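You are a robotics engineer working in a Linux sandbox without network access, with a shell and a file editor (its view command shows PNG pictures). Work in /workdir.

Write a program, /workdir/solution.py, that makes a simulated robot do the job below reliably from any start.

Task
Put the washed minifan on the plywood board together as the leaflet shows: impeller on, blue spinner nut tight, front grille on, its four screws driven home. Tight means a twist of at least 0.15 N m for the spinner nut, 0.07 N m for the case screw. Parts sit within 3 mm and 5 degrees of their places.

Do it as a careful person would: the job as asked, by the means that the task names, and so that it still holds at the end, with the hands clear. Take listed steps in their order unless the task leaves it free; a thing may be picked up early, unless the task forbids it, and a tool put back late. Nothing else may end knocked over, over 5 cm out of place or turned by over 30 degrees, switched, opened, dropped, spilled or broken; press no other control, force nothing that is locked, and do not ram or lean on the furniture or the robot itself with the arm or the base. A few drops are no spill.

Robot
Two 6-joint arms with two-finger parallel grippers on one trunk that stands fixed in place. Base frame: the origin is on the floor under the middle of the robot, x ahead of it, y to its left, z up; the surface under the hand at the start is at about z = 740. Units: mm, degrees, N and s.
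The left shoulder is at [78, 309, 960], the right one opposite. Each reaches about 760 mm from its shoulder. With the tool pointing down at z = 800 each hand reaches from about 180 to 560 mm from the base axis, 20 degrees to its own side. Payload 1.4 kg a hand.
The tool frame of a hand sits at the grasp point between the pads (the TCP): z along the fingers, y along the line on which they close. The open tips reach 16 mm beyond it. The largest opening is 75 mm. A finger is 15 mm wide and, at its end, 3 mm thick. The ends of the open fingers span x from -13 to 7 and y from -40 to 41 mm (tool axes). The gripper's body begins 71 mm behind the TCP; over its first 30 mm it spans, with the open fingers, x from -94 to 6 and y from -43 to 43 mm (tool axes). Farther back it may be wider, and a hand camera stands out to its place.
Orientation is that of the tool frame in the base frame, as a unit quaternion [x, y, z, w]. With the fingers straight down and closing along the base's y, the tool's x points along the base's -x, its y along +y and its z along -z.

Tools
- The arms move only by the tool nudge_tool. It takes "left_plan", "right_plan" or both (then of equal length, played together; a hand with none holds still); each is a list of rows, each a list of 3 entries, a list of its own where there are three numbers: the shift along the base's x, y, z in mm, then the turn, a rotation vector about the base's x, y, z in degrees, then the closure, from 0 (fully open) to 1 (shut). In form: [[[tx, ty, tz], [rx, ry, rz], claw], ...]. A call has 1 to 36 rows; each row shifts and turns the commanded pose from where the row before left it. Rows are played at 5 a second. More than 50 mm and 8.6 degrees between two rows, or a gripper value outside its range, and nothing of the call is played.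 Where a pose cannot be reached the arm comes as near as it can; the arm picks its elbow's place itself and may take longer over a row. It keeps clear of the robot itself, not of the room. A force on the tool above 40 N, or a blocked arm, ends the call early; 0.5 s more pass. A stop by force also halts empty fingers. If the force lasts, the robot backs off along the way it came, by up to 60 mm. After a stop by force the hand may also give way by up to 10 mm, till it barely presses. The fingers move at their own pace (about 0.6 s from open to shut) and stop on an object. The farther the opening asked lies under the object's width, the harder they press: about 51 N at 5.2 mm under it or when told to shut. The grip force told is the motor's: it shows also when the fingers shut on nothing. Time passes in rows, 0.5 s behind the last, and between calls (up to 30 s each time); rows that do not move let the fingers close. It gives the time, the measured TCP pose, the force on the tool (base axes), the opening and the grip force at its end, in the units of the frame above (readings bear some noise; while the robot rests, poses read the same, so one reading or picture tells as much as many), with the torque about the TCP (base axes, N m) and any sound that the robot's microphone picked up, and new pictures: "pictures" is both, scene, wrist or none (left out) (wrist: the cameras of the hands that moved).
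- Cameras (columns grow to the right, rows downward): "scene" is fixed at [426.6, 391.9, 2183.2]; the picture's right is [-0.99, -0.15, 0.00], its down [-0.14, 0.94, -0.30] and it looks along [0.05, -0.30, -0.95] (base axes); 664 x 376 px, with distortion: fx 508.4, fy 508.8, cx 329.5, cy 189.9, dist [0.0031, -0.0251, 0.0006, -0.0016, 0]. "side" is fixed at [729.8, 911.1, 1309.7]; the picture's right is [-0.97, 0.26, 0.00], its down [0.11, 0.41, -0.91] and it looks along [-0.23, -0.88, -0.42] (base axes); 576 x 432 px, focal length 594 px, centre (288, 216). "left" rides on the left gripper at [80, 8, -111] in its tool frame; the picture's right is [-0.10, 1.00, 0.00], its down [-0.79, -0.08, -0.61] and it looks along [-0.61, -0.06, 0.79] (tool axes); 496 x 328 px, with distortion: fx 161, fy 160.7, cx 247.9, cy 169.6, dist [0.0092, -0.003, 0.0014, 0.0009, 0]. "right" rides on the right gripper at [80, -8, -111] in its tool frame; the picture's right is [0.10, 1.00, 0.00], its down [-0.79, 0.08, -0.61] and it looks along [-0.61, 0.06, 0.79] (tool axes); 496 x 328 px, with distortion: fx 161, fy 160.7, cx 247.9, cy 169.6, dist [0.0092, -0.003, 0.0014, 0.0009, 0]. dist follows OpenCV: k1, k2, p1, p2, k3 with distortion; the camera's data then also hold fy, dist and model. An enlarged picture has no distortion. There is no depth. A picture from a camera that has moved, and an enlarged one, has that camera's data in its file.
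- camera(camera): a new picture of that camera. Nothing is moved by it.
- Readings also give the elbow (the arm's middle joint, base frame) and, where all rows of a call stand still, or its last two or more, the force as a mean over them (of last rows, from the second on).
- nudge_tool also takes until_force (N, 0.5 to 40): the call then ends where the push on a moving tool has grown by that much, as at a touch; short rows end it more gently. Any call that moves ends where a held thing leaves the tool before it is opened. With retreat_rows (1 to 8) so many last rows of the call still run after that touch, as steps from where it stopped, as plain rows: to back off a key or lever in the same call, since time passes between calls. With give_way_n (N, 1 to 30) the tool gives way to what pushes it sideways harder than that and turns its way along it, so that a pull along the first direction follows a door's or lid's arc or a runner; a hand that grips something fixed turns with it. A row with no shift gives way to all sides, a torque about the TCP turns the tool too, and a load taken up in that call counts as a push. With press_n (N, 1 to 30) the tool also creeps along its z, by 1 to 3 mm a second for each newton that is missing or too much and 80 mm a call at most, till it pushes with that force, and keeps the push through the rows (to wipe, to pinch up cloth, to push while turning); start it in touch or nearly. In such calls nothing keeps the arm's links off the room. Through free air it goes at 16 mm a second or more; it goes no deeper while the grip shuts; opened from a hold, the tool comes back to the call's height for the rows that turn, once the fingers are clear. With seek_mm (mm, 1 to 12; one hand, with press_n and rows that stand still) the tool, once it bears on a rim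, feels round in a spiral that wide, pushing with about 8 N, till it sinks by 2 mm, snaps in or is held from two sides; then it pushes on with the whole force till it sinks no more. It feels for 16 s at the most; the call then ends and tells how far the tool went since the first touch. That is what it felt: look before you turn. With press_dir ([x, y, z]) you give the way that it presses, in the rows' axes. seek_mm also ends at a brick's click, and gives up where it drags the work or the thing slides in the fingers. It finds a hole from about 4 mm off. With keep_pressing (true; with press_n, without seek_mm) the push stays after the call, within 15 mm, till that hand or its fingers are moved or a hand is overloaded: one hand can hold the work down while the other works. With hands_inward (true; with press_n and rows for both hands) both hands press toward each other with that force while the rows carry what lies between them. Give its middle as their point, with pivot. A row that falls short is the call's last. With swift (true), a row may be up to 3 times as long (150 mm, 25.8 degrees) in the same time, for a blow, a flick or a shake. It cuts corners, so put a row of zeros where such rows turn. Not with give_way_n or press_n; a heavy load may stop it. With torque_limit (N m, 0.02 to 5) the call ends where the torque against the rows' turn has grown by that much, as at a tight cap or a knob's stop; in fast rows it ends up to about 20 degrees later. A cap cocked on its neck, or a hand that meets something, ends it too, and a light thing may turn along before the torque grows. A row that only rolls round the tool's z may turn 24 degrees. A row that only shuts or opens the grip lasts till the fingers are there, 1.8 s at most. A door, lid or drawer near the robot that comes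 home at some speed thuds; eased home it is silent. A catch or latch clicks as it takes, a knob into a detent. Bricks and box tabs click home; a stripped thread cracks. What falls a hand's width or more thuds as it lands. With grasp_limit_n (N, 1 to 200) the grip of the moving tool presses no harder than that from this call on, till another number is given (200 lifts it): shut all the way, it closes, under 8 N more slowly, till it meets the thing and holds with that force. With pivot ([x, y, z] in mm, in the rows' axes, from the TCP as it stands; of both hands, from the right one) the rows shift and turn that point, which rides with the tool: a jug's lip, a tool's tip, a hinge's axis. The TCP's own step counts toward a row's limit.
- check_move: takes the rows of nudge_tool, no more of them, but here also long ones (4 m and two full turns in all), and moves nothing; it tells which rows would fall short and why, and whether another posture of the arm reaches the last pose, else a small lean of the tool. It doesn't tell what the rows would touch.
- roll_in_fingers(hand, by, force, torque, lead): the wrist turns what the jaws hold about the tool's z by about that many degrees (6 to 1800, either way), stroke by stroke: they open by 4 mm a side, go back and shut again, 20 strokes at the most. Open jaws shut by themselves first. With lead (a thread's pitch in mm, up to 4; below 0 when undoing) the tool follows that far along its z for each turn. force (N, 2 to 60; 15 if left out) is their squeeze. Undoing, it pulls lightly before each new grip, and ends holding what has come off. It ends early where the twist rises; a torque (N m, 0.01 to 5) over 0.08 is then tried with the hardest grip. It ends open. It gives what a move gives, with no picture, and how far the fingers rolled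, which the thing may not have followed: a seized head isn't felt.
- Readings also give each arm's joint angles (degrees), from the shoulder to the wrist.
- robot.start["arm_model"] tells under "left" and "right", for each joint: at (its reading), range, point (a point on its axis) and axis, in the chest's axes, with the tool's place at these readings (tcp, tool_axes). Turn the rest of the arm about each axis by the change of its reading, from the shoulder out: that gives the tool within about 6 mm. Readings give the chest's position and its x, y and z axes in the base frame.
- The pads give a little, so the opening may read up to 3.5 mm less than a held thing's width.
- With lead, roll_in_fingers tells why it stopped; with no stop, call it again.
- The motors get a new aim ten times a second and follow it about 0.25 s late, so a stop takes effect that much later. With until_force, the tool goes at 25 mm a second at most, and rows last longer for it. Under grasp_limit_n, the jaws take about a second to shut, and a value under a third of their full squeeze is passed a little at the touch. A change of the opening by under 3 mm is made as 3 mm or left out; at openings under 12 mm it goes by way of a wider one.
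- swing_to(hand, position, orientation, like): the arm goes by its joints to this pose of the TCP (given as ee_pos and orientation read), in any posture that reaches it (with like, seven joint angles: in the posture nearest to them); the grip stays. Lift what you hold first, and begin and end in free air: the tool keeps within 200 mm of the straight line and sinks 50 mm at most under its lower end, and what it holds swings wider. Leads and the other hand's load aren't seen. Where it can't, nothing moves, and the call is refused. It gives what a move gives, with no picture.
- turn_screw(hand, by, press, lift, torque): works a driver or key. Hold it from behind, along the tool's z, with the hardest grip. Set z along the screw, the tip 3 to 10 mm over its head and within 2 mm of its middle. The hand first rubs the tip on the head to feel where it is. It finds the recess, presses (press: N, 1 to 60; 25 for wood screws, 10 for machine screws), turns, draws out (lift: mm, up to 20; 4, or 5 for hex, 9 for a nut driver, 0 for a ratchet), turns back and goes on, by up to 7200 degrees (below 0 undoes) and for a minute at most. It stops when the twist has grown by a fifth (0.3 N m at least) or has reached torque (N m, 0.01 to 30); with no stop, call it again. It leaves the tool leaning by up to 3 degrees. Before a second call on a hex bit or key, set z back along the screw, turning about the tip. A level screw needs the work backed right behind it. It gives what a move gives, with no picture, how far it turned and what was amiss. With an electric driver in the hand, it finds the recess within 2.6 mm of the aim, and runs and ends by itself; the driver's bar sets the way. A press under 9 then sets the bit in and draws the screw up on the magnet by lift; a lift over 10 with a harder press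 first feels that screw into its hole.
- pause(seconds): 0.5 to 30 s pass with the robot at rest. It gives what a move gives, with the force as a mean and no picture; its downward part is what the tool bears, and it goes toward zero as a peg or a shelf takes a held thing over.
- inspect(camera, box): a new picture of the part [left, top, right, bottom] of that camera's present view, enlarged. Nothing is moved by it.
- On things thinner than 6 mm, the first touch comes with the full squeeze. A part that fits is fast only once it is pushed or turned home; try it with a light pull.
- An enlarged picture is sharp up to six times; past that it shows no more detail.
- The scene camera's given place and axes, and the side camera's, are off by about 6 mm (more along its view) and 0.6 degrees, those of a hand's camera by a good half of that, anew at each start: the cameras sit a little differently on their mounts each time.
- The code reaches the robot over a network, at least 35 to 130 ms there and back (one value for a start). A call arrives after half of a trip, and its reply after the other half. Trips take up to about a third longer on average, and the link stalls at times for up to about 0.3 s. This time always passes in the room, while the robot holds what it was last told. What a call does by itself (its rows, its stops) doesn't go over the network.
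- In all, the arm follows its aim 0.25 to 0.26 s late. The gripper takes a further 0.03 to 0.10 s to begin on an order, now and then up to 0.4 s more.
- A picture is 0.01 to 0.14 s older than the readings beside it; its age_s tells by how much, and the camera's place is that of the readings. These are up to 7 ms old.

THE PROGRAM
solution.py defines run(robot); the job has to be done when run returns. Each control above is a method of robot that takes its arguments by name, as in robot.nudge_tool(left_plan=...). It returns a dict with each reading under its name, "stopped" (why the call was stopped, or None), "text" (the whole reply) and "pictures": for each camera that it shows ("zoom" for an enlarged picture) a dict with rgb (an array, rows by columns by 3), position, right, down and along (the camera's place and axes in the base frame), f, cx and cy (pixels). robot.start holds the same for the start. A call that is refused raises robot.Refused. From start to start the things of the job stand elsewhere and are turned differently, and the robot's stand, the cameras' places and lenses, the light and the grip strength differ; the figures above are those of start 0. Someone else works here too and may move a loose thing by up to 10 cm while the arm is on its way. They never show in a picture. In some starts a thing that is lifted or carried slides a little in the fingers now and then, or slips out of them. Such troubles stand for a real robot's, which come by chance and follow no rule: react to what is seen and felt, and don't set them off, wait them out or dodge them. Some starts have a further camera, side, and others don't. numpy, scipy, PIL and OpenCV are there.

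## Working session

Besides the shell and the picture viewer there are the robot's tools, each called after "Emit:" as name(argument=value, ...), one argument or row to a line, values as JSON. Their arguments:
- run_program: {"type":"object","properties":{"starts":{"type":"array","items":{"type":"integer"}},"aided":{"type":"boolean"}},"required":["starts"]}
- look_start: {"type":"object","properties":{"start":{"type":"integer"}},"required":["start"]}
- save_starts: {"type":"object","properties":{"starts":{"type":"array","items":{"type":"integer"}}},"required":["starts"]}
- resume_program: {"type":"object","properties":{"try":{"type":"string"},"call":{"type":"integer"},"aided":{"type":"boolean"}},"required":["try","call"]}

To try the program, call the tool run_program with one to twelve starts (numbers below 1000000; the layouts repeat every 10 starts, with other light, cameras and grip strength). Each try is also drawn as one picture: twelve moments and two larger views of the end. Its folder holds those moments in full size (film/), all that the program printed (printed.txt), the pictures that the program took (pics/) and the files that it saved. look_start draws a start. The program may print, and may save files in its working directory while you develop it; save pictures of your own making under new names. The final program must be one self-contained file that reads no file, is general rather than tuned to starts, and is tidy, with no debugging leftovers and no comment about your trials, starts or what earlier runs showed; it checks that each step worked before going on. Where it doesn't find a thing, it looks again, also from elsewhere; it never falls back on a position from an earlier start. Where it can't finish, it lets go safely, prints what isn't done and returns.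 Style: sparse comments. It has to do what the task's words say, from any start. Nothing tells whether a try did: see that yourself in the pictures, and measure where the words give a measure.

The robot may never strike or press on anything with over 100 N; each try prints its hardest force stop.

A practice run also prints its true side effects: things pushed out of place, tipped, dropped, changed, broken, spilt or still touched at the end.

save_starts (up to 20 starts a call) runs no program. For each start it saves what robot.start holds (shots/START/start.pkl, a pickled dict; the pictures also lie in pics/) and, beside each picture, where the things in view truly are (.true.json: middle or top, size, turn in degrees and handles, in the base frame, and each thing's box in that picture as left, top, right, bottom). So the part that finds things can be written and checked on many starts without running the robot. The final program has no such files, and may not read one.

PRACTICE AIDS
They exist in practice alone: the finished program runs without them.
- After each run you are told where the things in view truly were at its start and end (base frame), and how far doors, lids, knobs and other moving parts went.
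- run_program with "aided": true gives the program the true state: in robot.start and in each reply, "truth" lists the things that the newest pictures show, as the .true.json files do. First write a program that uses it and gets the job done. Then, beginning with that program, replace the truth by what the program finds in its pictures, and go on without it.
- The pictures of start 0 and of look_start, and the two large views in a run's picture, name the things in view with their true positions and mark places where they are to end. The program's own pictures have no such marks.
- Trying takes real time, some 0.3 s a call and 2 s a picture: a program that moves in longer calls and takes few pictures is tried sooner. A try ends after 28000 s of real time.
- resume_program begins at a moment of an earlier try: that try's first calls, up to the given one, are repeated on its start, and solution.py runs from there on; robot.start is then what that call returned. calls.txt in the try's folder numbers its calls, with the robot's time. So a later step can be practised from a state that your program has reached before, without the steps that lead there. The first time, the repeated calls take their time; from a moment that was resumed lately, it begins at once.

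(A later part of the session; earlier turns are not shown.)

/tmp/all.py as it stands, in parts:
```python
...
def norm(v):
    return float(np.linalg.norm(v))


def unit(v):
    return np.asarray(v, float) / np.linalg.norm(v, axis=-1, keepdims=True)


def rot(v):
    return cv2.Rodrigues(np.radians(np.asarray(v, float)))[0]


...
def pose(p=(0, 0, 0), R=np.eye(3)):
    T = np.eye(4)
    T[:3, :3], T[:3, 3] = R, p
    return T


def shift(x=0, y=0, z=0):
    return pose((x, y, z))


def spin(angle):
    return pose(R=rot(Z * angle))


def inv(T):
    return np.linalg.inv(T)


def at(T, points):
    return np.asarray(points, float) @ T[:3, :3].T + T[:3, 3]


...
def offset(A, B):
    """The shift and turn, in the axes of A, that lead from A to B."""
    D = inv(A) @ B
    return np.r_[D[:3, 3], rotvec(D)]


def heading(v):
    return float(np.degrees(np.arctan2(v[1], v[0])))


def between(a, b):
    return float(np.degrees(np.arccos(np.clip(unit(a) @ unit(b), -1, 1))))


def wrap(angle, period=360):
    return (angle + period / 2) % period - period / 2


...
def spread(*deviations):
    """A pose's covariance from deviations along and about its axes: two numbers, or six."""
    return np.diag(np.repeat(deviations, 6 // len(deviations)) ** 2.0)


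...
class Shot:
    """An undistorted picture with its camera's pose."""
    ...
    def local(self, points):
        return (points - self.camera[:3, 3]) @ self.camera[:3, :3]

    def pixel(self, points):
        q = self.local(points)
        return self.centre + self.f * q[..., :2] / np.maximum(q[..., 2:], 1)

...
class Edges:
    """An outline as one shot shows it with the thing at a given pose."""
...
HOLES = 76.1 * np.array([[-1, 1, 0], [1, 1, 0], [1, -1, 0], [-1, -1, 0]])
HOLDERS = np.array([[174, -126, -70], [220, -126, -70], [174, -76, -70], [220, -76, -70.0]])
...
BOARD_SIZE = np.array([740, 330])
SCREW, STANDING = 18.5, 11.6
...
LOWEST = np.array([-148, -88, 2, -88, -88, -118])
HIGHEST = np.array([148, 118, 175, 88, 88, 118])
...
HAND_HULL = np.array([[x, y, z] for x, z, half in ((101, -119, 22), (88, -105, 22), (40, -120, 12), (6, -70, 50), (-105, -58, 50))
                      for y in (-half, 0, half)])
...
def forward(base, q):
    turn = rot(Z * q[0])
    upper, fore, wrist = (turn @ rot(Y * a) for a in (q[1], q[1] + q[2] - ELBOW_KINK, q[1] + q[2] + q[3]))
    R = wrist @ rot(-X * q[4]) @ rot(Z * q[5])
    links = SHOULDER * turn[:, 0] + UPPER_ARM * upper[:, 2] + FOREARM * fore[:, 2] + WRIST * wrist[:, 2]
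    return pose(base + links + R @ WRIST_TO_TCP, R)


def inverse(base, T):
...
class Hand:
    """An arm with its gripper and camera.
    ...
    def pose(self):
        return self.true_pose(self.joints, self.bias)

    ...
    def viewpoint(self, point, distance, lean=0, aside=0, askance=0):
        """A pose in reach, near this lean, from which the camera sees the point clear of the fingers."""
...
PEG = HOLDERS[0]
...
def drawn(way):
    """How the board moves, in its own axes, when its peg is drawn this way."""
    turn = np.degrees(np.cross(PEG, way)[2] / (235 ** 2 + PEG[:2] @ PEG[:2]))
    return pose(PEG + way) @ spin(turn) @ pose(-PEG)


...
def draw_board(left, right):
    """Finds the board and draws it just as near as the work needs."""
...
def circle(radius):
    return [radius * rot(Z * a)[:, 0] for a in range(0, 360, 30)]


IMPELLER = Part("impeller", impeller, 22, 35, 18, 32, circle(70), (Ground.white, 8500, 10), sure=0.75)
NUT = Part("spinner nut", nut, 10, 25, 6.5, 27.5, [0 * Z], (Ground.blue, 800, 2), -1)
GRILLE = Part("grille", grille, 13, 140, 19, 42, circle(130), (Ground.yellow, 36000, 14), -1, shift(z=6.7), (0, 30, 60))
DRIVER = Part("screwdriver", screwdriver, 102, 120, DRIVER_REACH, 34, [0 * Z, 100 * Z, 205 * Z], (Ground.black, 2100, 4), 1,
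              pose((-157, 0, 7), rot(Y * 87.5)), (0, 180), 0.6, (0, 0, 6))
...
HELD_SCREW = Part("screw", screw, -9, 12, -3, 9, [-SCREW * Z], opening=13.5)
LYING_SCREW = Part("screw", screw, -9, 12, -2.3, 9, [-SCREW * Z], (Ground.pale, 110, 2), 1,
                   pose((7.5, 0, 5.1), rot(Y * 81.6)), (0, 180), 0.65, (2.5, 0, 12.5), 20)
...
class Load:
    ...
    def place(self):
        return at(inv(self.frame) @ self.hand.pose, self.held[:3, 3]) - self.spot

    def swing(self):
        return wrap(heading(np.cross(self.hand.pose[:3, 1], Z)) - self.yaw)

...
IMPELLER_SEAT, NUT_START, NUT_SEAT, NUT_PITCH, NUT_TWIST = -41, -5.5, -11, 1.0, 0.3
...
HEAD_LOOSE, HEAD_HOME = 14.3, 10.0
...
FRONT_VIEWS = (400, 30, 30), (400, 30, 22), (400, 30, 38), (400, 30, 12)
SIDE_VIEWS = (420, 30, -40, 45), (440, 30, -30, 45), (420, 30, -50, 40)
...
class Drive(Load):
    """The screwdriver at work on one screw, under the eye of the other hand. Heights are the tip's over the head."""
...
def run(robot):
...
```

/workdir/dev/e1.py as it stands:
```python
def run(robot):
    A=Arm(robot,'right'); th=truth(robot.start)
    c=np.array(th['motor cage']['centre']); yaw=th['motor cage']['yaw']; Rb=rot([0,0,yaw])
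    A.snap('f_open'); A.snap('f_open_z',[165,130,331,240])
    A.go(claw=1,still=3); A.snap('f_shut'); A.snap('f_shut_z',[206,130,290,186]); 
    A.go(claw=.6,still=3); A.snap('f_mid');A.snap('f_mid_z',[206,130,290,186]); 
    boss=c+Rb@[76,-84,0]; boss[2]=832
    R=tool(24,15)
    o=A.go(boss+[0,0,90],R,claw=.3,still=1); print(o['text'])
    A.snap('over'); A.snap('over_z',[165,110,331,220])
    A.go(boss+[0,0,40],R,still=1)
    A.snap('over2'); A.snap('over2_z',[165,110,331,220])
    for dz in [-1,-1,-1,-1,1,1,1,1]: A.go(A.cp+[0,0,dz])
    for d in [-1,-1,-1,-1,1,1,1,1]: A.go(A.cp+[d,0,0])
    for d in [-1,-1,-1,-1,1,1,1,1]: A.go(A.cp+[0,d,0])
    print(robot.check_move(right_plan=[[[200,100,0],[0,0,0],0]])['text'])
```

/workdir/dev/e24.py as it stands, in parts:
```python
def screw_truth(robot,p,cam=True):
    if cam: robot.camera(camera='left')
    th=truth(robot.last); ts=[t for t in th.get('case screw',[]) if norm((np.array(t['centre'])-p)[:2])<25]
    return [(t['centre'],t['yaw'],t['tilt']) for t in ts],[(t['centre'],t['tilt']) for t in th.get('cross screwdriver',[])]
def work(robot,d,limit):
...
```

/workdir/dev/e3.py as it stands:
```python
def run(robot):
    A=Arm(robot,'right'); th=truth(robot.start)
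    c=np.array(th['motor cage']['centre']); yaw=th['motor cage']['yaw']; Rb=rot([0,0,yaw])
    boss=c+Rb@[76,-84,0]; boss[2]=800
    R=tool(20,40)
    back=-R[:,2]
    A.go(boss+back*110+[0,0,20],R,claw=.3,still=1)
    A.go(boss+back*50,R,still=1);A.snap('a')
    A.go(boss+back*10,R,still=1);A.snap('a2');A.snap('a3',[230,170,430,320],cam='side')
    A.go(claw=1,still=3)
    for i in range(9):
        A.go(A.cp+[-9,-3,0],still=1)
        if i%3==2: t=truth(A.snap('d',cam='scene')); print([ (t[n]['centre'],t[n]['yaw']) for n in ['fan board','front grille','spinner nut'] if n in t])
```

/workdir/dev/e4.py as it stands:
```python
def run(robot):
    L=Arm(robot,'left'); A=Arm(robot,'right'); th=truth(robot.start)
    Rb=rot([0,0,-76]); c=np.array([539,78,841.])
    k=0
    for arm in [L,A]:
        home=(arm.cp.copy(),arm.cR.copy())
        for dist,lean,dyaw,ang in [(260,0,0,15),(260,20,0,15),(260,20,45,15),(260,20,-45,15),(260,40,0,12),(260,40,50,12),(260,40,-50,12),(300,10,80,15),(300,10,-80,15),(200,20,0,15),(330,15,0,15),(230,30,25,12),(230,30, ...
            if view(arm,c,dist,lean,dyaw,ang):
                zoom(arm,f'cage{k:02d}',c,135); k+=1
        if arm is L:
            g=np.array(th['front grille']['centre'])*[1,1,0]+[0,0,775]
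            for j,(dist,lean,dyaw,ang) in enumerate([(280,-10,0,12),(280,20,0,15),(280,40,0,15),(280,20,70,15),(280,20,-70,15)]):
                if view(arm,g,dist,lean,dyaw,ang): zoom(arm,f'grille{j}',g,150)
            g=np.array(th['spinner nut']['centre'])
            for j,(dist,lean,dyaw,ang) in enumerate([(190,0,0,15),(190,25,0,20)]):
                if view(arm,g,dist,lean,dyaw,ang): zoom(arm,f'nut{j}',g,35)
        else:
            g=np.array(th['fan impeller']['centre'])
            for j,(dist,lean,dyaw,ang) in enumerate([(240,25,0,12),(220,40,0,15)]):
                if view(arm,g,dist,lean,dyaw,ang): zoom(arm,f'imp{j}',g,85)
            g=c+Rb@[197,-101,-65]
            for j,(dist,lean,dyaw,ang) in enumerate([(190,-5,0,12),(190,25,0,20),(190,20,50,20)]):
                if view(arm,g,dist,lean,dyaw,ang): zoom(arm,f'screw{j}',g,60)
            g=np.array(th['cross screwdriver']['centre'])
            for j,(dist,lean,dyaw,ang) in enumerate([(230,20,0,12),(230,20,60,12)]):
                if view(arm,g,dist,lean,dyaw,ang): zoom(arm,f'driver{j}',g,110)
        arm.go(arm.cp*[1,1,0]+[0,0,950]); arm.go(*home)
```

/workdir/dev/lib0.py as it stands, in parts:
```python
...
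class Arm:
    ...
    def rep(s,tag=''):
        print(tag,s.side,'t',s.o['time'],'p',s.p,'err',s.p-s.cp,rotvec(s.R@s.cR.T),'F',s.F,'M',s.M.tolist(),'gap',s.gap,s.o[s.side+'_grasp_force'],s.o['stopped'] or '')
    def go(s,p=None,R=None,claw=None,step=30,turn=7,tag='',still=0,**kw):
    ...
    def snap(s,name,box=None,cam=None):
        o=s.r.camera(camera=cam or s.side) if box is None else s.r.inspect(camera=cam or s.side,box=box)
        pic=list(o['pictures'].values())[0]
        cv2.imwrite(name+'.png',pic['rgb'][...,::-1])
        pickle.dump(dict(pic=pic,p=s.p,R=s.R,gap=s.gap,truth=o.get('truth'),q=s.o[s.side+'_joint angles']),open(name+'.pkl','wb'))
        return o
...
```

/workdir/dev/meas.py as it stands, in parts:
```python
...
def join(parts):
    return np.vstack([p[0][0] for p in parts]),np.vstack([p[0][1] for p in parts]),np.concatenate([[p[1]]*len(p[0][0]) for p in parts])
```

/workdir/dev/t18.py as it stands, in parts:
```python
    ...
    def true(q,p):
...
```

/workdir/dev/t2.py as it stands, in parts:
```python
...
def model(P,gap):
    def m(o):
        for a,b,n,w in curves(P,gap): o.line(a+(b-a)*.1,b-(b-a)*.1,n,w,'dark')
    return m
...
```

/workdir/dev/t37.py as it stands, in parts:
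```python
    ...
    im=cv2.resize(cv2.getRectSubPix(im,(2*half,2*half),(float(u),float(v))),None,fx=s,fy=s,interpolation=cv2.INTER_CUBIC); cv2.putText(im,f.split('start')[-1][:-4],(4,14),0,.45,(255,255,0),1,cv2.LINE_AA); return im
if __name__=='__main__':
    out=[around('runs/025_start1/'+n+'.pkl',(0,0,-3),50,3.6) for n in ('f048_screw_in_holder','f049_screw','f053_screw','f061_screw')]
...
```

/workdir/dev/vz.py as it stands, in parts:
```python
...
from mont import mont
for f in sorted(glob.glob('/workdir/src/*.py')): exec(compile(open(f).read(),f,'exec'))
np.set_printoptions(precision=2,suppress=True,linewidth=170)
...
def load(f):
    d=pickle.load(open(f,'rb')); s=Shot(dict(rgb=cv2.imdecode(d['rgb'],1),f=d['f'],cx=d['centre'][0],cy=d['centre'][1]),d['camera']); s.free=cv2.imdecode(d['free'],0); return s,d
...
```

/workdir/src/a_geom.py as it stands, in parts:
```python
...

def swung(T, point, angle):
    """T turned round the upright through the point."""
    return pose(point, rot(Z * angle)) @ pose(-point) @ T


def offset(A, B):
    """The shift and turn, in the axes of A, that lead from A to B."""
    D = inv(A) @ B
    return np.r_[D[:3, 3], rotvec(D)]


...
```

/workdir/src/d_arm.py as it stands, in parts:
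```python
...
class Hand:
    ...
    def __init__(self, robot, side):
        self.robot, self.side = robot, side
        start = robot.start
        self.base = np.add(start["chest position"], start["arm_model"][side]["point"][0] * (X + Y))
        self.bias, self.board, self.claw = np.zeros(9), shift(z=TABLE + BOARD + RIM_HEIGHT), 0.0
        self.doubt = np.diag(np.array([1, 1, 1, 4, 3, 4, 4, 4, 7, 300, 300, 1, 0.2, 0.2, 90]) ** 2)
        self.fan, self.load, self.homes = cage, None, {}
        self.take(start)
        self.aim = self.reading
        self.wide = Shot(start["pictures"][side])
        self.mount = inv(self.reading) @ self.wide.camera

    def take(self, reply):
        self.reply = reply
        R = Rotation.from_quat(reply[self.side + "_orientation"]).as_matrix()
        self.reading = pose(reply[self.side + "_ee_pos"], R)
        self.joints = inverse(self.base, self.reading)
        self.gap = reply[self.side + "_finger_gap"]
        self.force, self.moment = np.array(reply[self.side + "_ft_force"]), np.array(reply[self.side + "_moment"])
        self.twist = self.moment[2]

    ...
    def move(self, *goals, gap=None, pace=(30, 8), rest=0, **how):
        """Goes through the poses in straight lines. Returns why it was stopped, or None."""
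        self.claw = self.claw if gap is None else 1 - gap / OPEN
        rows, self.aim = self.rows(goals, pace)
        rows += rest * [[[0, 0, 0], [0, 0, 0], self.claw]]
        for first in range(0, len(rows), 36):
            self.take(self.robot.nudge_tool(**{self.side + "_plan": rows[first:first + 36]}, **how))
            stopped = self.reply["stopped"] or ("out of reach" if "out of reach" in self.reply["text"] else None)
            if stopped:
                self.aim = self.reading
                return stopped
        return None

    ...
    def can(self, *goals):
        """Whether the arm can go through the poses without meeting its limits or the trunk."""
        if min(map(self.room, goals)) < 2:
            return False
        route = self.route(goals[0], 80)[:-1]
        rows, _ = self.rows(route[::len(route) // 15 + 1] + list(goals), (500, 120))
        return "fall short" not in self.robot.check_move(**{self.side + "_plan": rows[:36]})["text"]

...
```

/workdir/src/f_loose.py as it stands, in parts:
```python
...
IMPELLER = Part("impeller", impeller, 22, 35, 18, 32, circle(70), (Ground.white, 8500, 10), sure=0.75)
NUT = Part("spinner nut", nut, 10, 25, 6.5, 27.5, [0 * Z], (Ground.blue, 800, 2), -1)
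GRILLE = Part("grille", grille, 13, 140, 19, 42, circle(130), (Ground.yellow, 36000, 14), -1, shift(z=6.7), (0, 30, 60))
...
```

```bash
cd /workdir; grep -h "left the tool" runs/*/log.txt | head -3 | cut -c1-700; grep -h "torque" runs/031_start1/log.txt | head -2 | cut -c1-600; cat > dev/names.py <<'E'
import ast,sys,builtins,glob,collections,re
src=''.join(open(f).read() for f in sorted(glob.glob('/workdir/src/*.py')))
import symtable
top=symtable.symtable(src,'s','exec'); g={s.get_name() for s in top.get_symbols() if s.is_assigned() or s.is_imported() or s.is_namespace()}
def walk(t):
    for s in t.get_symbols():
        if s.is_global() and s.is_referenced() and s.get_name() not in g and not hasattr(builtins,s.get_name()): print('undefined',s.get_name(),'in',t.get_name())
        if t.get_type()=='function' and s.is_local() and not s.is_referenced() and s.get_name() not in('_','self','.0'):
            def used(u): return any(x.get_name()==s.get_name() and x.is_free() for x in u.get_symbols())
            if not any(used(c) for c in t.get_children()): print('unused local',s.get_name(),'in',t.get_name())
    for c in t.get_children(): walk(c)
walk(top)
words=collections.Counter(re.findall(r'\w+',src))
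tree=ast.parse(src); attrs=collections.Counter(n.attr for n in ast.walk(tree) if isinstance(n,ast.Attribute) and isinstance(n.ctx,ast.Load)); names=collections.Counter(n.id for n in ast.walk(tree) if isinstance(n,ast.Name) and isinstance(n.ctx,ast.Load))
for n in g:
    if not names[n] and n!='run': print('unused global',n)
for c in ast.walk(tree):
    if isinstance(c,ast.ClassDef):
        for f in c.body:
            if isinstance(f,ast.FunctionDef) and not attrs[f.name] and not f.name.startswith('__'): print('unused method',c.name,f.name)
for n in {n.attr for n in ast.walk(tree) if isinstance(n,ast.Attribute) and isinstance(n.ctx,ast.Store)}:
    if not attrs[n]: print('unused attr',n)
print('longest line',max(map(len,src.split('\n'))))
E
python3 dev/names.py
cat > dev/mock.py <<'E'
import sys,glob,pickle,json,time,traceback
for f in sorted(glob.glob('/workdir/src/*.py')): exec(compile(open(f).read(),f,'exec'))
np.set_printoptions(precision=1,suppress=True,linewidth=170)
class Refused(Exception): pass
class Thing:
    def __init__(s,part,T): s.part,s.T,s.hand,s.on,s.turns=part,T,None,None,0
class World:
    Refused=Refused
    def __init__(w,n,slip=0,catch=0,blind=0,seed=0,verbose=False):
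        w.start=pickle.load(open(f'/workdir/shots/{n}/start.pkl','rb')); w.rng=np.random.default_rng(seed); w.slip,w.catch,w.blind,w.v=slip,catch,blind,verbose
        th={}
        for f in glob.glob(f'/workdir/shots/{n}/pics/*.true.json'):
            for t in json.load(open(f))['things']: th[t['name']]=t
        c=th['motor cage']; w.board=pose((*c['centre'][:2],841),rot(Z*[-139,-138,-76,-95,-135,-139,-105,-101,-137,-99][n%10])); w.board0=w.board
        loc=lambda name:at(inv(w.board),th[name]['centre'])*(1,1,0)-87*Z
        w.things=[Thing(IMPELLER,pose(loc('fan impeller'))),Thing(NUT,pose(loc('spinner nut'))),Thing(GRILLE,pose(loc('front grille'))@GRILLE.rest),
                  Thing(DRIVER,pose(loc('cross screwdriver')-55*Y)@spin(-90)@DRIVER.rest)]+[Thing(HELD_SCREW,pose(h+STANDING*Z)) for h in HOLDERS]
        w.imp,w.nut,w.gr,w.dr=w.things[:4]; w.screws=w.things[4:]; w.dr0=w.board@w.dr.T
        for s in w.screws: s.on='holder'
        w.T,w.gap,w.base,w.mount,w.held,w.twist={},{},{},{},{},{}
        for s in('left','right'):
            h=Hand(w,s); w.T[s],w.gap[s],w.base[s],w.mount[s],w.held[s],w.twist[s]=h.reading,75,h.base,h.mount,None,0
        w.t=0; w.calls=0; w.pics=0; w.caught=False
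    def where(w,t): return w.T[t.hand]@t.T if t.hand else w.board@t.T
    def reply(w,stopped=None,text=''):
        o=dict(stopped=stopped,text=text,time=w.t); w.calls+=1; w.t+=.1
        for s in w.T: o.update({s+'_ee_pos':w.T[s][:3,3].tolist(),s+'_orientation':Rotation.from_matrix(w.T[s][:3,:3]).as_quat().tolist(),s+'_finger_gap':w.gap[s],s+'_ft_force':[0,0,0],s+'_moment':[0,0,w.twist[s]],s+'_grasp_force':0,s+'_joint angles':[0]*7})
        return o
    def short(w,s,T):
        q=inverse(w.base[s],T)
        if norm(offset(forward(w.base[s],q),T))>1.5 or (q<LOWEST-2).any() or (q>HIGHEST+2).any(): return 'limit %s'%q
        p=at(T,HAND_HULL)
        if ((p[:,0]<np.where(abs(abs(p[:,1])-300)<90,169,105))&(abs(p[:,1])<400)).any(): return 'trunk'
    def check_move(w,**k):
        (name,rows),=k.items(); s=name[:-5]; T=w.T[s]; assert 1<=len(rows)<=36
        if sum(norm(r[0]) for r in rows)>4000 or sum(norm(r[1]) for r in rows)>720: raise Refused('long')
        for a,b,c in rows:
            T=pose(T[:3,3]+a,rot(b)@T[:3,:3])
            if w.short(s,T): return w.reply(text='fall short')
        return w.reply()
    def say(w,*a):
        if w.v: print('  t%.0f'%w.t,*a)
    def drop(w,s,fell=False):
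        t=w.held[s]; w.held[s]=None; w.twist[s]=0
        if t=='peg': return
        T=inv(w.board)@w.where(t); t.hand=None; p=T[:3,3]; yaw=heading(T[:3,0])
        if t in(w.imp,w.nut,w.gr) and norm(p[:2])<4 and not fell:
            t.on='fan'; t.T=shift(z={w.imp:IMPELLER_SEAT,w.nut:max(NUT_START-t.turns,NUT_SEAT),w.gr:0}[t])@spin(yaw)
        elif t in w.screws and not fell and T[2,2]>.95 and np.linalg.norm((HOLES-p)[:,:2],axis=1).min()<3:
            t.on='hole'; t.T=pose(HOLES[np.linalg.norm((HOLES-p)[:,:2],axis=1).argmin()]+HEAD_LOOSE*Z)
            if w.rng.random()<w.catch/2: t.T=shift(4,1,4)@t.T
        elif t in w.screws and not fell and T[2,2]>.95 and np.linalg.norm((HOLDERS-p)[:,:2],axis=1).min()<3: t.on='holder'; t.T=pose(p*(1,1,0)+(STANDING-70)*Z)
        else:
            part=LYING_SCREW if t in w.screws else t.part; t.on=None; m=at(T,part.middle)
            if fell:
                m=m+w.rng.normal(0,15,3); m[:2]=unit(m[:2])*max(norm(m[:2]),215 if t is w.gr else 180)
            if len(part.turns)==2: yaw=w.rng.uniform(0,360) if fell else heading(T[:3,2])
            if not fell and abs(m[2]+87-at(part.rest,part.middle)[2])>6: print('   !! released in the air',part.name,m)
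            t.T=pose((m[0],m[1],-87-14*(abs(m[:2])>BOARD_SIZE/2).any()))@spin(yaw)@pose(-at(part.rest,part.middle)*X)@part.rest
        w.say('fell' if fell else 'released',t.part.name,t.on,t.T[:3,3])
    def nudge_tool(w,swift=False,torque_limit=None,grasp_limit_n=None,**k):
        (name,rows),=k.items(); s=name[:-5]; json.dumps(rows,allow_nan=False); assert 1<=len(rows)<=36
        for a,b,c in rows:
            if norm(a)>50*(1+2*swift) or norm(b)>8.6*(1+2*swift) or not 0<=c<=1: traceback.print_stack(limit=5); raise Refused('row %s'%[a,b,c])
        w.t+=.5; tw0=w.twist[s]
        for a,b,c in rows:
            w.t+=.2; old=w.T[s]; cmd=getattr(w,'cmd'+s,old); cmd=pose(cmd[:3,3]+a,rot(b)@cmd[:3,:3]); why=w.short(s,cmd)
            if why:
                print('   !! short',s,why,[f.name for f in traceback.extract_stack()[-7:-2]]); setattr(w,'cmd'+s,old); return w.reply(text='out of reach')
            setattr(w,'cmd'+s,cmd); w.T[s]=cmd; t=w.held[s]
            o='left' if s=='right' else 'right'; d=np.linalg.norm(at(cmd,np.vstack([HAND_HULL,[0,0,15]]))[:,None]-at(w.T[o],np.vstack([HAND_HULL,[0,0,15]])),axis=2).min()
            if d<70: print('   !! hands near',int(d),[f.name for f in traceback.extract_stack()[-7:-2]])
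            if t=='peg': w.board=w.board@drawn((cmd[:3,3]-old[:3,3])@w.board[:3,:3]*(X+Y))
            elif t:
                p=at(inv(w.board),w.where(t)[:3,3]); floor=-1e3; sc=None
                if t is w.dr:
                    for x in w.screws:
                        if norm((x.T[:3,3]-p)[:2])<(12 if getattr(w,'inrec',0) else 3): sc=x; floor=x.T[2,3]-1.5
                elif t in w.screws:
                    if np.linalg.norm((HOLES-p)[:,:2],axis=1).min()<8: floor=HEAD_LOOSE+8*w.caught
                elif norm(p[:2])<8: floor={w.imp:IMPELLER_SEAT+39*w.caught,w.nut:max(NUT_START-t.turns,NUT_SEAT)+4*w.caught,w.gr:5*w.caught}[t]
                touch=p[2]<floor; w.inrec=touch
                if touch: w.T[s]=shift(z=floor-p[2])@cmd
                if touch and sc: w.T[s]=pose(w.board[:3,:3]@((sc.T[:3,3]-p)*(X+Y)))@w.T[s]
                if p[2]>floor+6: w.caught=w.rng.random()<w.catch and t.on!='fan'
                x=sc if sc else t if t is w.nut else None; w.twist[s]=0
                if touch and x:
                    x.turns-=b[2]/360; full=5.5 if x is w.nut else 4.3/.7; w.twist[s]=min(max(x.turns-full,0)*360*.01,.5)
                    if sc: sc.T[2,3]=max(HEAD_LOOSE-.7*x.turns,HEAD_HOME)
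                    if torque_limit and w.twist[s]-tw0>torque_limit: setattr(w,'cmd'+s,w.T[s]); return w.reply('torque')
                if not touch and t.fall is not None and norm(a)>4 and p[2]>-70:
                    t.fall-=1
                    if t.fall<0: w.drop(s,True); w.gap[s]=0; return w.reply('what it held has left the tool')
            want=75*(1-c)
            if t:
                if want>w.gap[s]+1: w.drop(s); w.gap[s]=want
            else:
                if want<w.gap[s]-1:
                    q=at(inv(cmd)@w.board,PEG-6*Z)
                    if norm(q-(0,0,10))<10 and want<17: w.held[s]='peg'; want=17
                    for x in w.things:
                        q=at(inv(cmd)@w.where(x),x.part.grip)
                        if not x.hand and abs(q[1])<5 and norm(q-(0,0,10))<12 and want<x.part.width<w.gap[s]:
                            x.T=inv(cmd)@w.where(x); x.hand=s; w.held[s]=x; want=x.part.width-1.5; w.caught=False
                            x.fall=w.rng.integers(2,25) if w.rng.random()<w.slip and x.on!='fan' else None
                            if x.on!='fan': w.say('grasped',x.part.name,q)
                w.gap[s]=want
        return w.reply()
    def inspect(w,camera,box):
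        P=w.start['pictures'][camera]; C=w.T[camera]@w.mount[camera]; w.pics+=1; w.t+=.25
        assert 0<=box[0]<box[2]<=496 and 0<=box[1]<box[3]<=328,box
        k=496/(box[2]-box[0]); im=np.zeros((int((box[3]-box[1])*k),496,3),np.uint8); im[:]=(190,150,100)
        d=dict(rgb=im,position=C[:3,3],right=C[:3,0],down=C[:3,1],along=C[:3,2],f=P['f']*k,cx=(P['cx']-box[0])*k,cy=(P['cy']-box[1])*k); sh=Shot(d)
        def paint(T,r,z0,z1,col):
            p=at(T,[q+z*Z for q in circle(r) for z in(z0,z1)])
            if sh.local(p)[:,2].min()>10: cv2.fillConvexPoly(im,cv2.convexHull(np.clip(sh.pixel(p),-3e3,3e3).astype(np.int32)),col)
        paint(w.board,90,-50,0,(220,200,30)); paint(w.where(w.gr),105,5,15,(220,200,30)); paint(w.where(w.imp),52,15,25,(220,220,220)); paint(w.where(w.nut),14,0,19,(20,60,200)); paint(w.where(w.dr),16,127,190,(30,30,30))
        for s in w.screws: paint(w.where(s),3.2,0,-18,(150,150,150))
        o=w.reply(); o['pictures']=dict(zoom=d); return o
class Fit:
    def __init__(s,shot,model,guess,doubt,tries=4):
        assert doubt.shape==(6,6) and np.isfinite(doubt).all(); w=W
        c={cage:[w.board] if w.gr.on!='fan' else [],holders:[w.board],open_fingers:[guess],grille:[w.where(w.gr)],impeller:[w.where(w.imp)],nut:[w.where(w.nut)],driver_tip:[w.where(w.dr)],screwdriver:[w.where(w.dr)],
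           head_on_ear:[w.where(x) for x in w.screws if x.on=='hole'],screw:[w.where(x) for x in w.screws],screw_in_holder:[w.where(x) for x in w.screws if x.on=='holder']}[model]
        s.pose,s.score,s.count,s.information=guess,.2,len(Edges(shot,model,guess).points),np.linalg.inv(spread(.5,.2))
        for T in c:
            a=offset(T,guess)[5]
            if model in(cage,grille): T=T@spin(a-wrap(a,90))
            elif model is not holders:
                for _ in range(3): T=T@spin(offset(T,guess)[5])
            x=offset(guess,T)
            if x@np.linalg.inv(doubt+spread(.5,.5))@x<20 and w.rng.random()>=w.blind:
                s.pose,s.count=T,len(Edges(shot,model,T).points); s.score=.9 if s.count>8 else 0
        if s.score<.5 or s.count<30: w.say('fit',model.__name__,s.score,s.count)
if __name__=='__main__':
    kw=eval('dict(%s)'%(sys.argv[2] if len(sys.argv)>2 else ''))
    for n in eval(sys.argv[1]):
        t0=time.time(); print('== start',n); W=World(n%20,**dict(dict(seed=n),**kw)); _p=print
        def print(*a): _p('t%.0f'%W.t,*a) if not str(a[0]).startswith('Done') else _p('%s %.0f;'%(a[0][6:-1],W.t),end=' ')
        try: run(W)
        except Exception: traceback.print_exc()
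        print=_p
        print('\n  sim %.0f s, %d calls, %d pics, cpu %.0f'%(W.t,W.calls,W.pics,time.time()-t0),'board',offset(W.board0,W.board),'driver',at(inv(W.dr0)@W.where(W.dr),DRIVER.middle)-DRIVER.middle,[round(float(t.T[2,3]),1) for t in W.things],flush=True)
E
OMP_NUM_THREADS=1 timeout 550 python3 dev/mock.py "[0]" "verbose=True" 2>&1 | cut -c1-220 | uniq | head -120
```

```text
#25 slide_board t31.6 r at [ 171.43 -126.16  -67.78] err [0. 0. 0.] [-0.  0.  0.] F [0.1 0.1 0.3] M [0.01, -0.03, -0.01] gap 0.0 40.9 stopped in row 1 (right hand): the held thing left the tool; the commanded pose is now the measured one stopped in row 1 (right hand): the held thing left the tool; the commanded pose is now the measured one
#56 pick t95.2 l at [-253.61   -0.19  -19.23] err [0. 0. 0.] [0. 0. 0.] F [ 2.4  0.4 -1.2] M [0.0, 0.03, 0.02] gap 25.8 0.0 stopped in row 6 (left hand): the held thing left the tool; the commanded pose is now the measured one stopped in row 6 (left hand): the held thing left the tool; the commanded pose is now the measured one
#162 travel t227.5 r at [ 212.59 -123.28  112.02] err [0. 0. 0.] [ 0. -0.  0.] F [-0.5 -1.2 -0.1] M [-0.01, 0.0, 0.04] gap 0.3 0.1 stopped in row 6 (right hand): the held thing left the tool; the commanded pose is now the measured one heard: thud | stopped in row 6 (right hand): the held thing left the tool; the commanded pose is now the measured one
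#541 turn t844.6 r at [ 74.79 -77.86 168.81] err [0. 0. 0.] [ 0. -0. -0.] F [1.6 2.3 0. ] M [0.08, 0.02, -0.03] gap 31.8 56.7 stopped in row 11 (right hand): the torque grew by the amount asked; the commanded pose is now the measured one stopped in row 11 (right hand): the torque grew by the amount asked; the commanded pose is now the measured one
   turn -21.1 [-1.77  0.34  0.74] drift [-1.21 -1.29  2.03] M [ 0.08  0.02 -0.03] Fz 0.0 stopped in row 11 (right hand): the torque grew by the amount asked; the commanded pose is now the measured one
unused local step in slopes
unused local zero in slopes
unused local g in lambda
unused local b in lambda
unused local g in lambda
unused local gap in gripper_hulls
unused local ground in find_board
unused local radius in circle
unused local way in search
unused local place in upright_grip
unused local pose_at in arc
unused local source in put_screw
unused local play in put_screws
unused global swung
longest line 133
== start 0
board in reach 39; t51   t51 grasped impeller [ 2.1  0.1 16.3]
t68   t68 released impeller fan [  0.   0. -41.]
impeller on 77; t81    !! short left trunk ['run', 'succeeds', 'put_nut', 'calibrate', 'travel']
t83    !! short left trunk ['run', 'succeeds', 'put_nut', 'calibrate', 'travel']
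t86    !! short left trunk ['run', 'succeeds', 'put_nut', 'calibrate', 'travel']
t87 Not done: spinner nut tight (the left arm was stopped on its way: out of reach).
t87 Not done: grille on.
t87 Not done: screws in.
t87 Not done: screws driven home.
left hand empty 87; left hand clear 91; right hand empty 91; screwdriver back 91; board back 114; right hand clear 118; 
  sim 118 s, 81 calls, 19 pics, cpu 5 board [-0.1 -0.   0.   0.   0.   0.1] driver [-0.  -0.1 -0.3] [-41.0, -87.0, -80.3, -80.0, -58.4, -58.4, -58.4, -58.4]
```

```bash
cd /workdir; python3 - <<'E'
s=open('dev/mock.py').read()
s=s.replace("if ((p[:,0]<np.where(abs(abs(p[:,1])-300)<90,169,105))&(abs(p[:,1])<400)).any(): return 'trunk'","if ((p[:,0]<np.where((abs(abs(p[:,1])-300)<60)&(p[:,2]<1000),160,100))&(abs(p[:,1])<360)&(p[:,2]<1100)).any(): return 'trunk %s'%p[p[:,0].argmin()]")
open('dev/mock.py','w').write(s)
s=open('src/a_geom.py').read()
a=s.index('def swung'); b=s.index('def offset')
open('src/a_geom.py','w').write(s[:a]+s[b:])
E
OMP_NUM_THREADS=1 timeout 550 python3 dev/mock.py "[0]" "verbose=True" 2>&1 | cut -c1-220 | uniq | head -120
```

```text
== start 0
board in reach 39; t51   t51 grasped impeller [ 2.1  0.1 16.3]
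t68   t68 released impeller fan [  0.   0. -41.]
impeller on 77; t105   t105 grasped spinner nut [ 5.2  0.  16.1]
t119   t119 released spinner nut fan [ 0.   0.  -5.7]
t126   t126 released spinner nut fan [ 0.  0. -6.]
t133   t133 released spinner nut fan [ 0.   0.  -6.2]
t140   t140 released spinner nut fan [ 0.   0.  -6.5]
t147   t147 released spinner nut fan [ 0.   0.  -6.7]
t154   t154 released spinner nut fan [ 0.  0. -7.]
t161   t161 released spinner nut fan [ 0.   0.  -7.2]
t168   t168 released spinner nut fan [ 0.   0.  -7.5]
t175   t175 released spinner nut fan [ 0.   0.  -7.7]
t182   t182 released spinner nut fan [ 0.  0. -8.]
t189   t189 released spinner nut fan [ 0.   0.  -8.2]
t195   t195 released spinner nut fan [ 0.   0.  -8.5]
t202   t202 released spinner nut fan [ 0.   0.  -8.7]
t209   t209 released spinner nut fan [ 0.  0. -9.]
t216   t216 released spinner nut fan [ 0.   0.  -9.2]
t223   t223 released spinner nut fan [ 0.   0.  -9.5]
t230   t230 released spinner nut fan [ 0.   0.  -9.7]
t236   t236 released spinner nut fan [  0.   0. -10.]
t243   t243 released spinner nut fan [  0.    0.  -10.2]
t250   t250 released spinner nut fan [  0.    0.  -10.5]
t257   t257 released spinner nut fan [  0.    0.  -10.7]
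t264   t264 released spinner nut fan [  0.   0. -11.]
t276   t276 released spinner nut fan [  0.   0. -11.]
spinner nut tight 280; t292   t292 grasped grille [ 5.4  0.  16. ]
t299   t299 fit cage 0 0
t304   t304 released grille fan [0. 0. 0.]
grille on 314; t326   t326 grasped screw [ 2.7  0.2 14. ]
t340   t340 released screw hole [-76.1  76.1  14.3]
t351   t351 grasped screw [ 2.1  0.2 13.9]
t364   t364 released screw hole [-76.1 -76.1  14.3]
t374   t374 grasped screw [ 1.6  0.2 13.2]
t387   t387 released screw hole [76.1 76.1 14.3]
t396   t396 grasped screw [ 1.6  0.2 13.2]
t408   t408 released screw hole [ 76.1 -76.1  14.3]
screws in 424; t429   t429 fit screwdriver 0.2 140
t437   t437 grasped screwdriver [0.1 0.  6. ]
t445   t445 released screwdriver None [290.  101.9 -80. ]
t454   t454 fit screwdriver 0.2 140
t463   t463 grasped screwdriver [-0.1 -0.   5.9]
t474    !! hands near 58 ['run_down', 'aim', 'sight_from', 'look_from', 'travel']
t474    !! hands near 48 ['run_down', 'aim', 'sight_from', 'look_from', 'travel']
t475    !! hands near 58 ['run_down', 'aim', 'sight_from', 'look_from', 'travel']
t477    !! hands near 61 ['run_down', 'aim', 'sight_from', 'look_from', 'travel']
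t477    !! hands near 47 ['run_down', 'aim', 'sight_from', 'look_from', 'travel']
t477    !! hands near 49 ['run_down', 'aim', 'sight_from', 'look_from', 'travel']
t478    !! hands near 60 ['run_down', 'aim', 'sight_from', 'look_from', 'travel']
t478    !! hands near 67 ['run_down', 'aim', 'sight_from', 'look_from', 'travel']
t488    !! short right trunk [  92.9 -141.7  863.5] ['run_down', 'strokes', 'stroke', '<genexpr>', 'turn']
t489    !! short right trunk [  95.6 -154.7  864.1] ['drive_screw', 'run_down', 'strokes', 'draw_tight', 'turn']
t490    !! short right trunk [  93.8 -140.7  865. ] ['drive_screw', 'run_down', 'strokes', 'draw_tight', 'turn']
t491    !! short right trunk [  94.  -142.1  864.9] ['drive_screw', 'run_down', 'strokes', 'draw_tight', 'turn']
t492    !! short right trunk [  94.  -142.6  864.9] ['drive_screw', 'run_down', 'strokes', 'draw_tight', 'turn']
t492    !! short right trunk [  93.4 -137.8  865.2] ['drive_screw', 'run_down', 'strokes', 'draw_tight', 'turn']
t493    !! short right trunk [  93.6 -139.2  865.1] ['drive_screw', 'run_down', 'strokes', 'draw_tight', 'turn']
t494    !! short right trunk [  93.7 -140.1  865. ] ['drive_screw', 'run_down', 'strokes', 'draw_tight', 'turn']
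t495    !! short right trunk [  92.5 -162.2  856.9] ['drive_screws', 'drive_screw', 'run_down', 'strokes', 'lift']
t498    !! hands near 69 ['run_down', 'aim', 'sight_from', 'look_from', 'travel']
t498    !! hands near 65 ['run_down', 'aim', 'sight_from', 'look_from', 'travel']
t499    !! hands near 65 ['run_down', 'aim', 'sight_from', 'look_from', 'travel']
t500   t500 fit driver_tip 0 0
t500    !! hands near 65 ['run_down', 'aim', 'sight_from', 'look_from', 'travel']
t501    !! hands near 67 ['run_down', 'aim', 'sight_from', 'look_from', 'travel']
t502   t502 fit driver_tip 0 0
t503    !! hands near 64 ['run_down', 'aim', 'sight_from', 'look_from', 'travel']
t503    !! hands near 59 ['run_down', 'aim', 'sight_from', 'look_from', 'travel']
t503    !! hands near 56 ['run_down', 'aim', 'sight_from', 'look_from', 'travel']
t504    !! hands near 57 ['run_down', 'aim', 'sight_from', 'look_from', 'travel']
t505   t505 fit driver_tip 0 0
t506    !! hands near 57 ['run_down', 'aim', 'sight_from', 'look_from', 'travel']
t506    !! hands near 55 ['run_down', 'aim', 'sight_from', 'look_from', 'travel']
t506    !! hands near 57 ['run_down', 'aim', 'sight_from', 'look_from', 'travel']
t506    !! hands near 61 ['run_down', 'aim', 'sight_from', 'look_from', 'travel']
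t506    !! hands near 68 ['run_down', 'aim', 'sight_from', 'look_from', 'travel']
t508   t508 fit driver_tip 0 0
t515    !! short right trunk [ 123.8 -212.3  932.2] ['succeeds', 'drive_screws', 'drive_screw', 'lay', 'travel']
t526   t526 released screwdriver None [290.  101.9 -80. ]
t536   t536 fit screwdriver 0.2 140
t545   t545 grasped screwdriver [-0.1 -0.   5.9]
t556    !! hands near 58 ['run_down', 'aim', 'sight_from', 'look_from', 'travel']
t557    !! hands near 48 ['run_down', 'aim', 'sight_from', 'look_from', 'travel']
t557    !! hands near 58 ['run_down', 'aim', 'sight_from', 'look_from', 'travel']
t559    !! hands near 61 ['run_down', 'aim', 'sight_from', 'look_from', 'travel']
t559    !! hands near 47 ['run_down', 'aim', 'sight_from', 'look_from', 'travel']
t560    !! hands near 49 ['run_down', 'aim', 'sight_from', 'look_from', 'travel']
t560    !! hands near 60 ['run_down', 'aim', 'sight_from', 'look_from', 'travel']
t560    !! hands near 67 ['run_down', 'aim', 'sight_from', 'look_from', 'travel']
t571    !! short right trunk [  92.9 -141.7  863.5] ['run_down', 'strokes', 'stroke', '<genexpr>', 'turn']
t571    !! short right trunk [  95.6 -154.7  864.1] ['drive_screw', 'run_down', 'strokes', 'draw_tight', 'turn']
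t572    !! short right trunk [  93.8 -140.7  865. ] ['drive_screw', 'run_down', 'strokes', 'draw_tight', 'turn']
t573    !! short right trunk [  94.  -142.1  864.9] ['drive_screw', 'run_down', 'strokes', 'draw_tight', 'turn']
t574    !! short right trunk [  94.  -142.6  864.9] ['drive_screw', 'run_down', 'strokes', 'draw_tight', 'turn']
t575    !! short right trunk [  93.4 -137.8  865.2] ['drive_screw', 'run_down', 'strokes', 'draw_tight', 'turn']
t575    !! short right trunk [  93.6 -139.2  865.1] ['drive_screw', 'run_down', 'strokes', 'draw_tight', 'turn']
t576    !! short right trunk [  93.7 -140.1  865. ] ['drive_screw', 'run_down', 'strokes', 'draw_tight', 'turn']
t577    !! short right trunk [  92.5 -162.2  856.9] ['drive_screws', 'drive_screw', 'run_down', 'strokes', 'lift']
t580    !! hands near 69 ['run_down', 'aim', 'sight_from', 'look_from', 'travel']
t581    !! hands near 65 ['run_down', 'aim', 'sight_from', 'look_from', 'travel']
t582   t582 fit driver_tip 0 0
t583    !! hands near 65 ['run_down', 'aim', 'sight_from', 'look_from', 'travel']
t583    !! hands near 67 ['run_down', 'aim', 'sight_from', 'look_from', 'travel']
t584   t584 fit driver_tip 0 0
t585    !! hands near 64 ['run_down', 'aim', 'sight_from', 'look_from', 'travel']
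t585    !! hands near 59 ['run_down', 'aim', 'sight_from', 'look_from', 'travel']
t586    !! hands near 56 ['run_down', 'aim', 'sight_from', 'look_from', 'travel']
t586    !! hands near 57 ['run_down', 'aim', 'sight_from', 'look_from', 'travel']
t587   t587 fit driver_tip 0 0
t588    !! hands near 57 ['run_down', 'aim', 'sight_from', 'look_from', 'travel']
t588    !! hands near 55 ['run_down', 'aim', 'sight_from', 'look_from', 'travel']
t588    !! hands near 57 ['run_down', 'aim', 'sight_from', 'look_from', 'travel']
t588    !! hands near 61 ['run_down', 'aim', 'sight_from', 'look_from', 'travel']
t589    !! hands near 68 ['run_down', 'aim', 'sight_from', 'look_from', 'travel']
t590   t590 fit driver_tip 0 0
t597    !! short right trunk [ 123.8 -212.3  932.2] ['succeeds', 'drive_screws', 'drive_screw', 'lay', 'travel']
t608   t608 released screwdriver None [290.  101.9 -80. ]
t618   t618 fit screwdriver 0.2 140
t627   t627 grasped screwdriver [-0.1 -0.   5.9]
```

```bash
cd /workdir; cat > /tmp/dbg.py <<'E'
import sys; sys.argv=['x']
src=open('/workdir/dev/mock.py').read().split("if __name__")[0]; exec(src)
W=World(0)
_r=Drive.aim
def a(s):
    print('board',W.board[:3,3],heading(W.board[:3,0]),'hand',s.hand.pose,'held',s.held,'place',s.place(),s.swing()); print(inv(W.board)@W.where(W.dr)); r=_r(s); print(r,s.held,s.place()); raise SystemExit
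Drive.aim=a
run(W)
E
OMP_NUM_THREADS=1 python3 /tmp/dbg.py 2>&1 | uniq | tail -40; grep -n "def goal" -A8 old/src_032/*.py | head -40; grep -n "def take_driver" -B2 -A25 old/src_032/*.py
```

```text
Done: board in reach.
Done: impeller on.
Done: spinner nut tight.
Done: grille on.
Done: screws in.
board [495.4 -84.6 841. ] -135.93762537817932 hand [[  -0.1   -1.     0.2  386.7]
 [  -0.4    0.2    0.9  -88.3]
 [  -0.9   -0.    -0.4 1032.6]
 [   0.     0.     0.     1. ]] held [[ -0.4   0.   -0.9 145. ]
 [  0.    1.   -0.    0. ]
 [  0.9  -0.   -0.4  66.1]
 [  0.    0.    0.    1. ]] place [ 0.  0. 18.] 45.000000001147725
[[ -0.8   0.6   0.   76.1]
 [ -0.6  -0.8  -0.  -75.7]
 [ -0.   -0.    1.   32.4]
 [  0.    0.    0.    1. ]]
   !! hands near 58 ['a', 'aim', 'sight_from', 'look_from', 'travel']
   !! hands near 48 ['a', 'aim', 'sight_from', 'look_from', 'travel']
   !! hands near 58 ['a', 'aim', 'sight_from', 'look_from', 'travel']
   !! hands near 61 ['a', 'aim', 'sight_from', 'look_from', 'travel']
   !! hands near 47 ['a', 'aim', 'sight_from', 'look_from', 'travel']
   !! hands near 49 ['a', 'aim', 'sight_from', 'look_from', 'travel']
   !! hands near 60 ['a', 'aim', 'sight_from', 'look_from', 'travel']
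   !! hands near 67 ['a', 'aim', 'sight_from', 'look_from', 'travel']
14.299999999999962 [[ -0.4   0.   -0.9 145. ]
 [  0.    1.    0.   -0.4]
 [  0.9  -0.   -0.4  65.8]
 [  0.    0.    0.    1. ]] [-0.   0.4 18.1]
old/src_032/f_loose.py:120:    def goal(self, z, swing=0, aside=0 * Z):
old/src_032/f_loose.py-121-        T = self.frame @ pose(self.spot + aside + z * Z)
old/src_032/f_loose.py-122-        now = heading(np.cross((T @ inv(self.held))[:3, 1], Z))
old/src_032/f_loose.py-123-        turn = self.yaw + swing - now
old/src_032/f_loose.py-124-        return T @ spin(turn - wrap(turn, 90) if self.part is GRILLE else turn) @ inv(self.held)
old/src_032/f_loose.py-125-
old/src_032/f_loose.py-126-    def place(self):
old/src_032/f_loose.py-127-        return at(inv(self.frame) @ self.hand.pose, self.held[:3, 3]) - self.spot
old/src_032/f_loose.py-128-
old/src_032/h_screws.py-64-
old/src_032/h_screws.py-65-
old/src_032/h_screws.py:66:def take_driver(hand):
old/src_032/h_screws.py-67-    for _ in range(6):
old/src_032/h_screws.py-68-        seen = search(hand, DRIVER)
old/src_032/h_screws.py-69-        if hand.room(DRIVING_GRIP(seen)) < 5 or not comes_down(hand, DRIVING_GRIP(seen)):
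old/src_032/h_screws.py-70-            move_driver(hand, seen, free_places(hand, inv(hand.board) @ seen))
old/src_032/h_screws.py-71-            continue
old/src_032/h_screws.py-72-        held = take(hand, DRIVER, seen, DRIVING_GRIP, 200)
old/src_032/h_screws.py-73-        if held is not None:
old/src_032/h_screws.py-74-            return Load(hand, DRIVER, held)
old/src_032/h_screws.py-75-    raise Failed("the screwdriver could not be picked up")
```

```bash
cd /workdir; cat > /tmp/dbg.py <<'E'
import sys; sys.argv=['x']
src=open('/workdir/dev/mock.py').read().split("if __name__")[0]; exec(src)
B=[]
for n in range(10):
    W=World(n); L,R=Hand(W,'left'),Hand(W,'right'); draw_board(L,R); B.append((*W.board[:2,3].round().tolist(),round(heading(W.board[:3,0]))))
    L.can=lambda *a:True
    print(n,B[-1])
    for hole in HOLES[[2,0,3,1]]:
        p=at(L.board,hole+40*Z); o=[]
        for v in FRONT_VIEWS[:1]+SIDE_VIEWS:
            T=L.viewpoint(p,*v)
            if T is None: o.append(None); continue
            h=at(T,HAND_HULL); c=at(T,L.mount[:3,3]); o.append('tilt %2.0f %s'%(between(c-p,Z)-16,h[h[:,0].argmin()].round().astype(int)))
        print('  ',p.round(),o)
print(B)
E
OMP_NUM_THREADS=1 python3 /tmp/dbg.py 2>&1 | uniq | tail -70; grep -h "fall short" -r runs/*/printed.txt runs/*/log.txt | cut -c1-420 | sort | uniq | head -8
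```

```text
0 (495.0, -85.0, -136)
   [388. -83. 881.] ['tilt 30 [  86   -8 1154]', 'tilt 35 [ 348  237 1139]', 'tilt 30 [ 294  216 1182]', 'tilt 40 [ 408  263 1107]']
   [603. -86. 881.] ['tilt 45 [ 232  -81 1065]', 'tilt 50 [ 475  269 1040]', 'tilt 45 [ 414  243 1084]', 'tilt 60 [537 311 968]']
   [497.  23. 881.] ['tilt 35 [ 164    7 1126]', 'tilt 35 [ 365  317 1139]', 'tilt 35 [ 309  304 1151]', 'tilt 40 [ 415  360 1107]']
   [ 494. -192.  881.] ['tilt 45 [ 133 -103 1065]', 'tilt 50 [ 450  183 1040]', 'tilt 45 [ 384  171 1084]', 'tilt 55 [ 518  200 1004]']
1 (507.0, -61.0, -135)
   [399. -62. 881.] ['tilt 30 [  94   -1 1154]', 'tilt 35 [ 345  256 1139]', 'tilt 30 [ 293  232 1182]', 'tilt 40 [ 404  284 1108]']
   [614. -60. 881.] ['tilt 45 [ 244  -71 1065]', 'tilt 50 [ 472  289 1040]', 'tilt 45 [ 412  260 1084]', 'tilt 60 [532 333 968]']
   [506.  46. 881.] ['tilt 35 [ 174   58 1126]', 'tilt 35 [ 360  334 1139]', 'tilt 35 [ 305  318 1152]', 'tilt 40 [ 408  379 1108]']
   [ 508. -169.  881.] ['tilt 45 [ 144  -94 1065]', 'tilt 50 [ 449  204 1040]', 'tilt 45 [ 384  190 1084]', 'tilt 55 [ 516  224 1004]']
2 (485.0, -30.0, -79)
   [ 425. -120.  881.] ['tilt 35 [ 101  -40 1126]', 'tilt 40 [ 383  221 1108]', 'tilt 35 [ 325  203 1151]', 'tilt 45 [ 446  244 1075]']
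   [545.  59. 881.] ['tilt 35 [ 213   52 1126]', 'tilt 40 [ 376  357 1108]', 'tilt 35 [ 329  318 1151]', 'tilt 45 [ 425  403 1075]']
   [396.  30. 881.] ['tilt 30 [  85   47 1154]', 'tilt 30 [ 302  313 1168]', 'tilt 30 [ 249  306 1182]', 'tilt 35 [ 352  352 1139]']
   [574. -91. 881.] ['tilt 45 [ 204  -74 1065]', 'tilt 50 [ 457  268 1040]', 'tilt 40 [ 403  225 1119]', 'tilt 55 [ 521  298 1004]']
Traceback (most recent call last):
  File "/tmp/dbg.py", line 5, in <module>
    W=World(n); L,R=Hand(W,'left'),Hand(W,'right'); draw_board(L,R); B.append((*W.board[:2,3].round().tolist(),round(heading(W.board[:3,0]))))
  File "<string>", line 14, in __init__
KeyError: 'motor cage'
-100 770 [  68.88 -166.3    -0.  ] right hand would fall short: row 3 (row 3: the arm would meet the robot's body; short by 96.0 mm and 0.0 degrees; no clear posture reaches the last pose from here)
-100 770 [-59.84 144.47  13.27] right hand would fall short: row 3 (row 3: the arm would meet the robot's body; short by 169.0 mm and 0.0 degrees; no clear posture reaches the last pose from here)
-220 772 [ -87.1  -124.4   -24.98] right hand would fall short: row 3 (row 3: the arm would meet the robot's body; short by 96.0 mm and 0.0 degrees; no clear posture reaches the last pose from here)
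-300 770 [  0. 155.   0.] right hand would fall short: row 3 (row 3: the arm would meet the robot's body; short by 211.0 mm and 0.0 degrees; no clear posture reaches the last pose from here)
-300 770 [  0. 180.   0.] right hand would fall short: row 3 (row 3: the arm would meet the robot's body; short by 106.0 mm and 0.0 degrees; no clear posture reaches the last pose from here)
-300 770 [ 127.28 -127.28   -0.  ] right hand would fall short: row 3 (row 3: the arm would meet the robot's body; short by 110.0 mm and 0.0 degrees; no clear posture reaches the last pose from here)
-300 772 [-109.16 -109.16  -31.3 ] right hand would fall short: row 3 (row 3: the arm would meet the robot's body; short by 111.0 mm and 0.0 degrees; no clear posture reaches the last pose from here)
-300 800 [  0. 180.   0.] right hand would fall short: row 3 (row 3: the arm would meet the robot's body; short by 117.0 mm and 0.0 degrees; no clear posture reaches the last pose from here)
```

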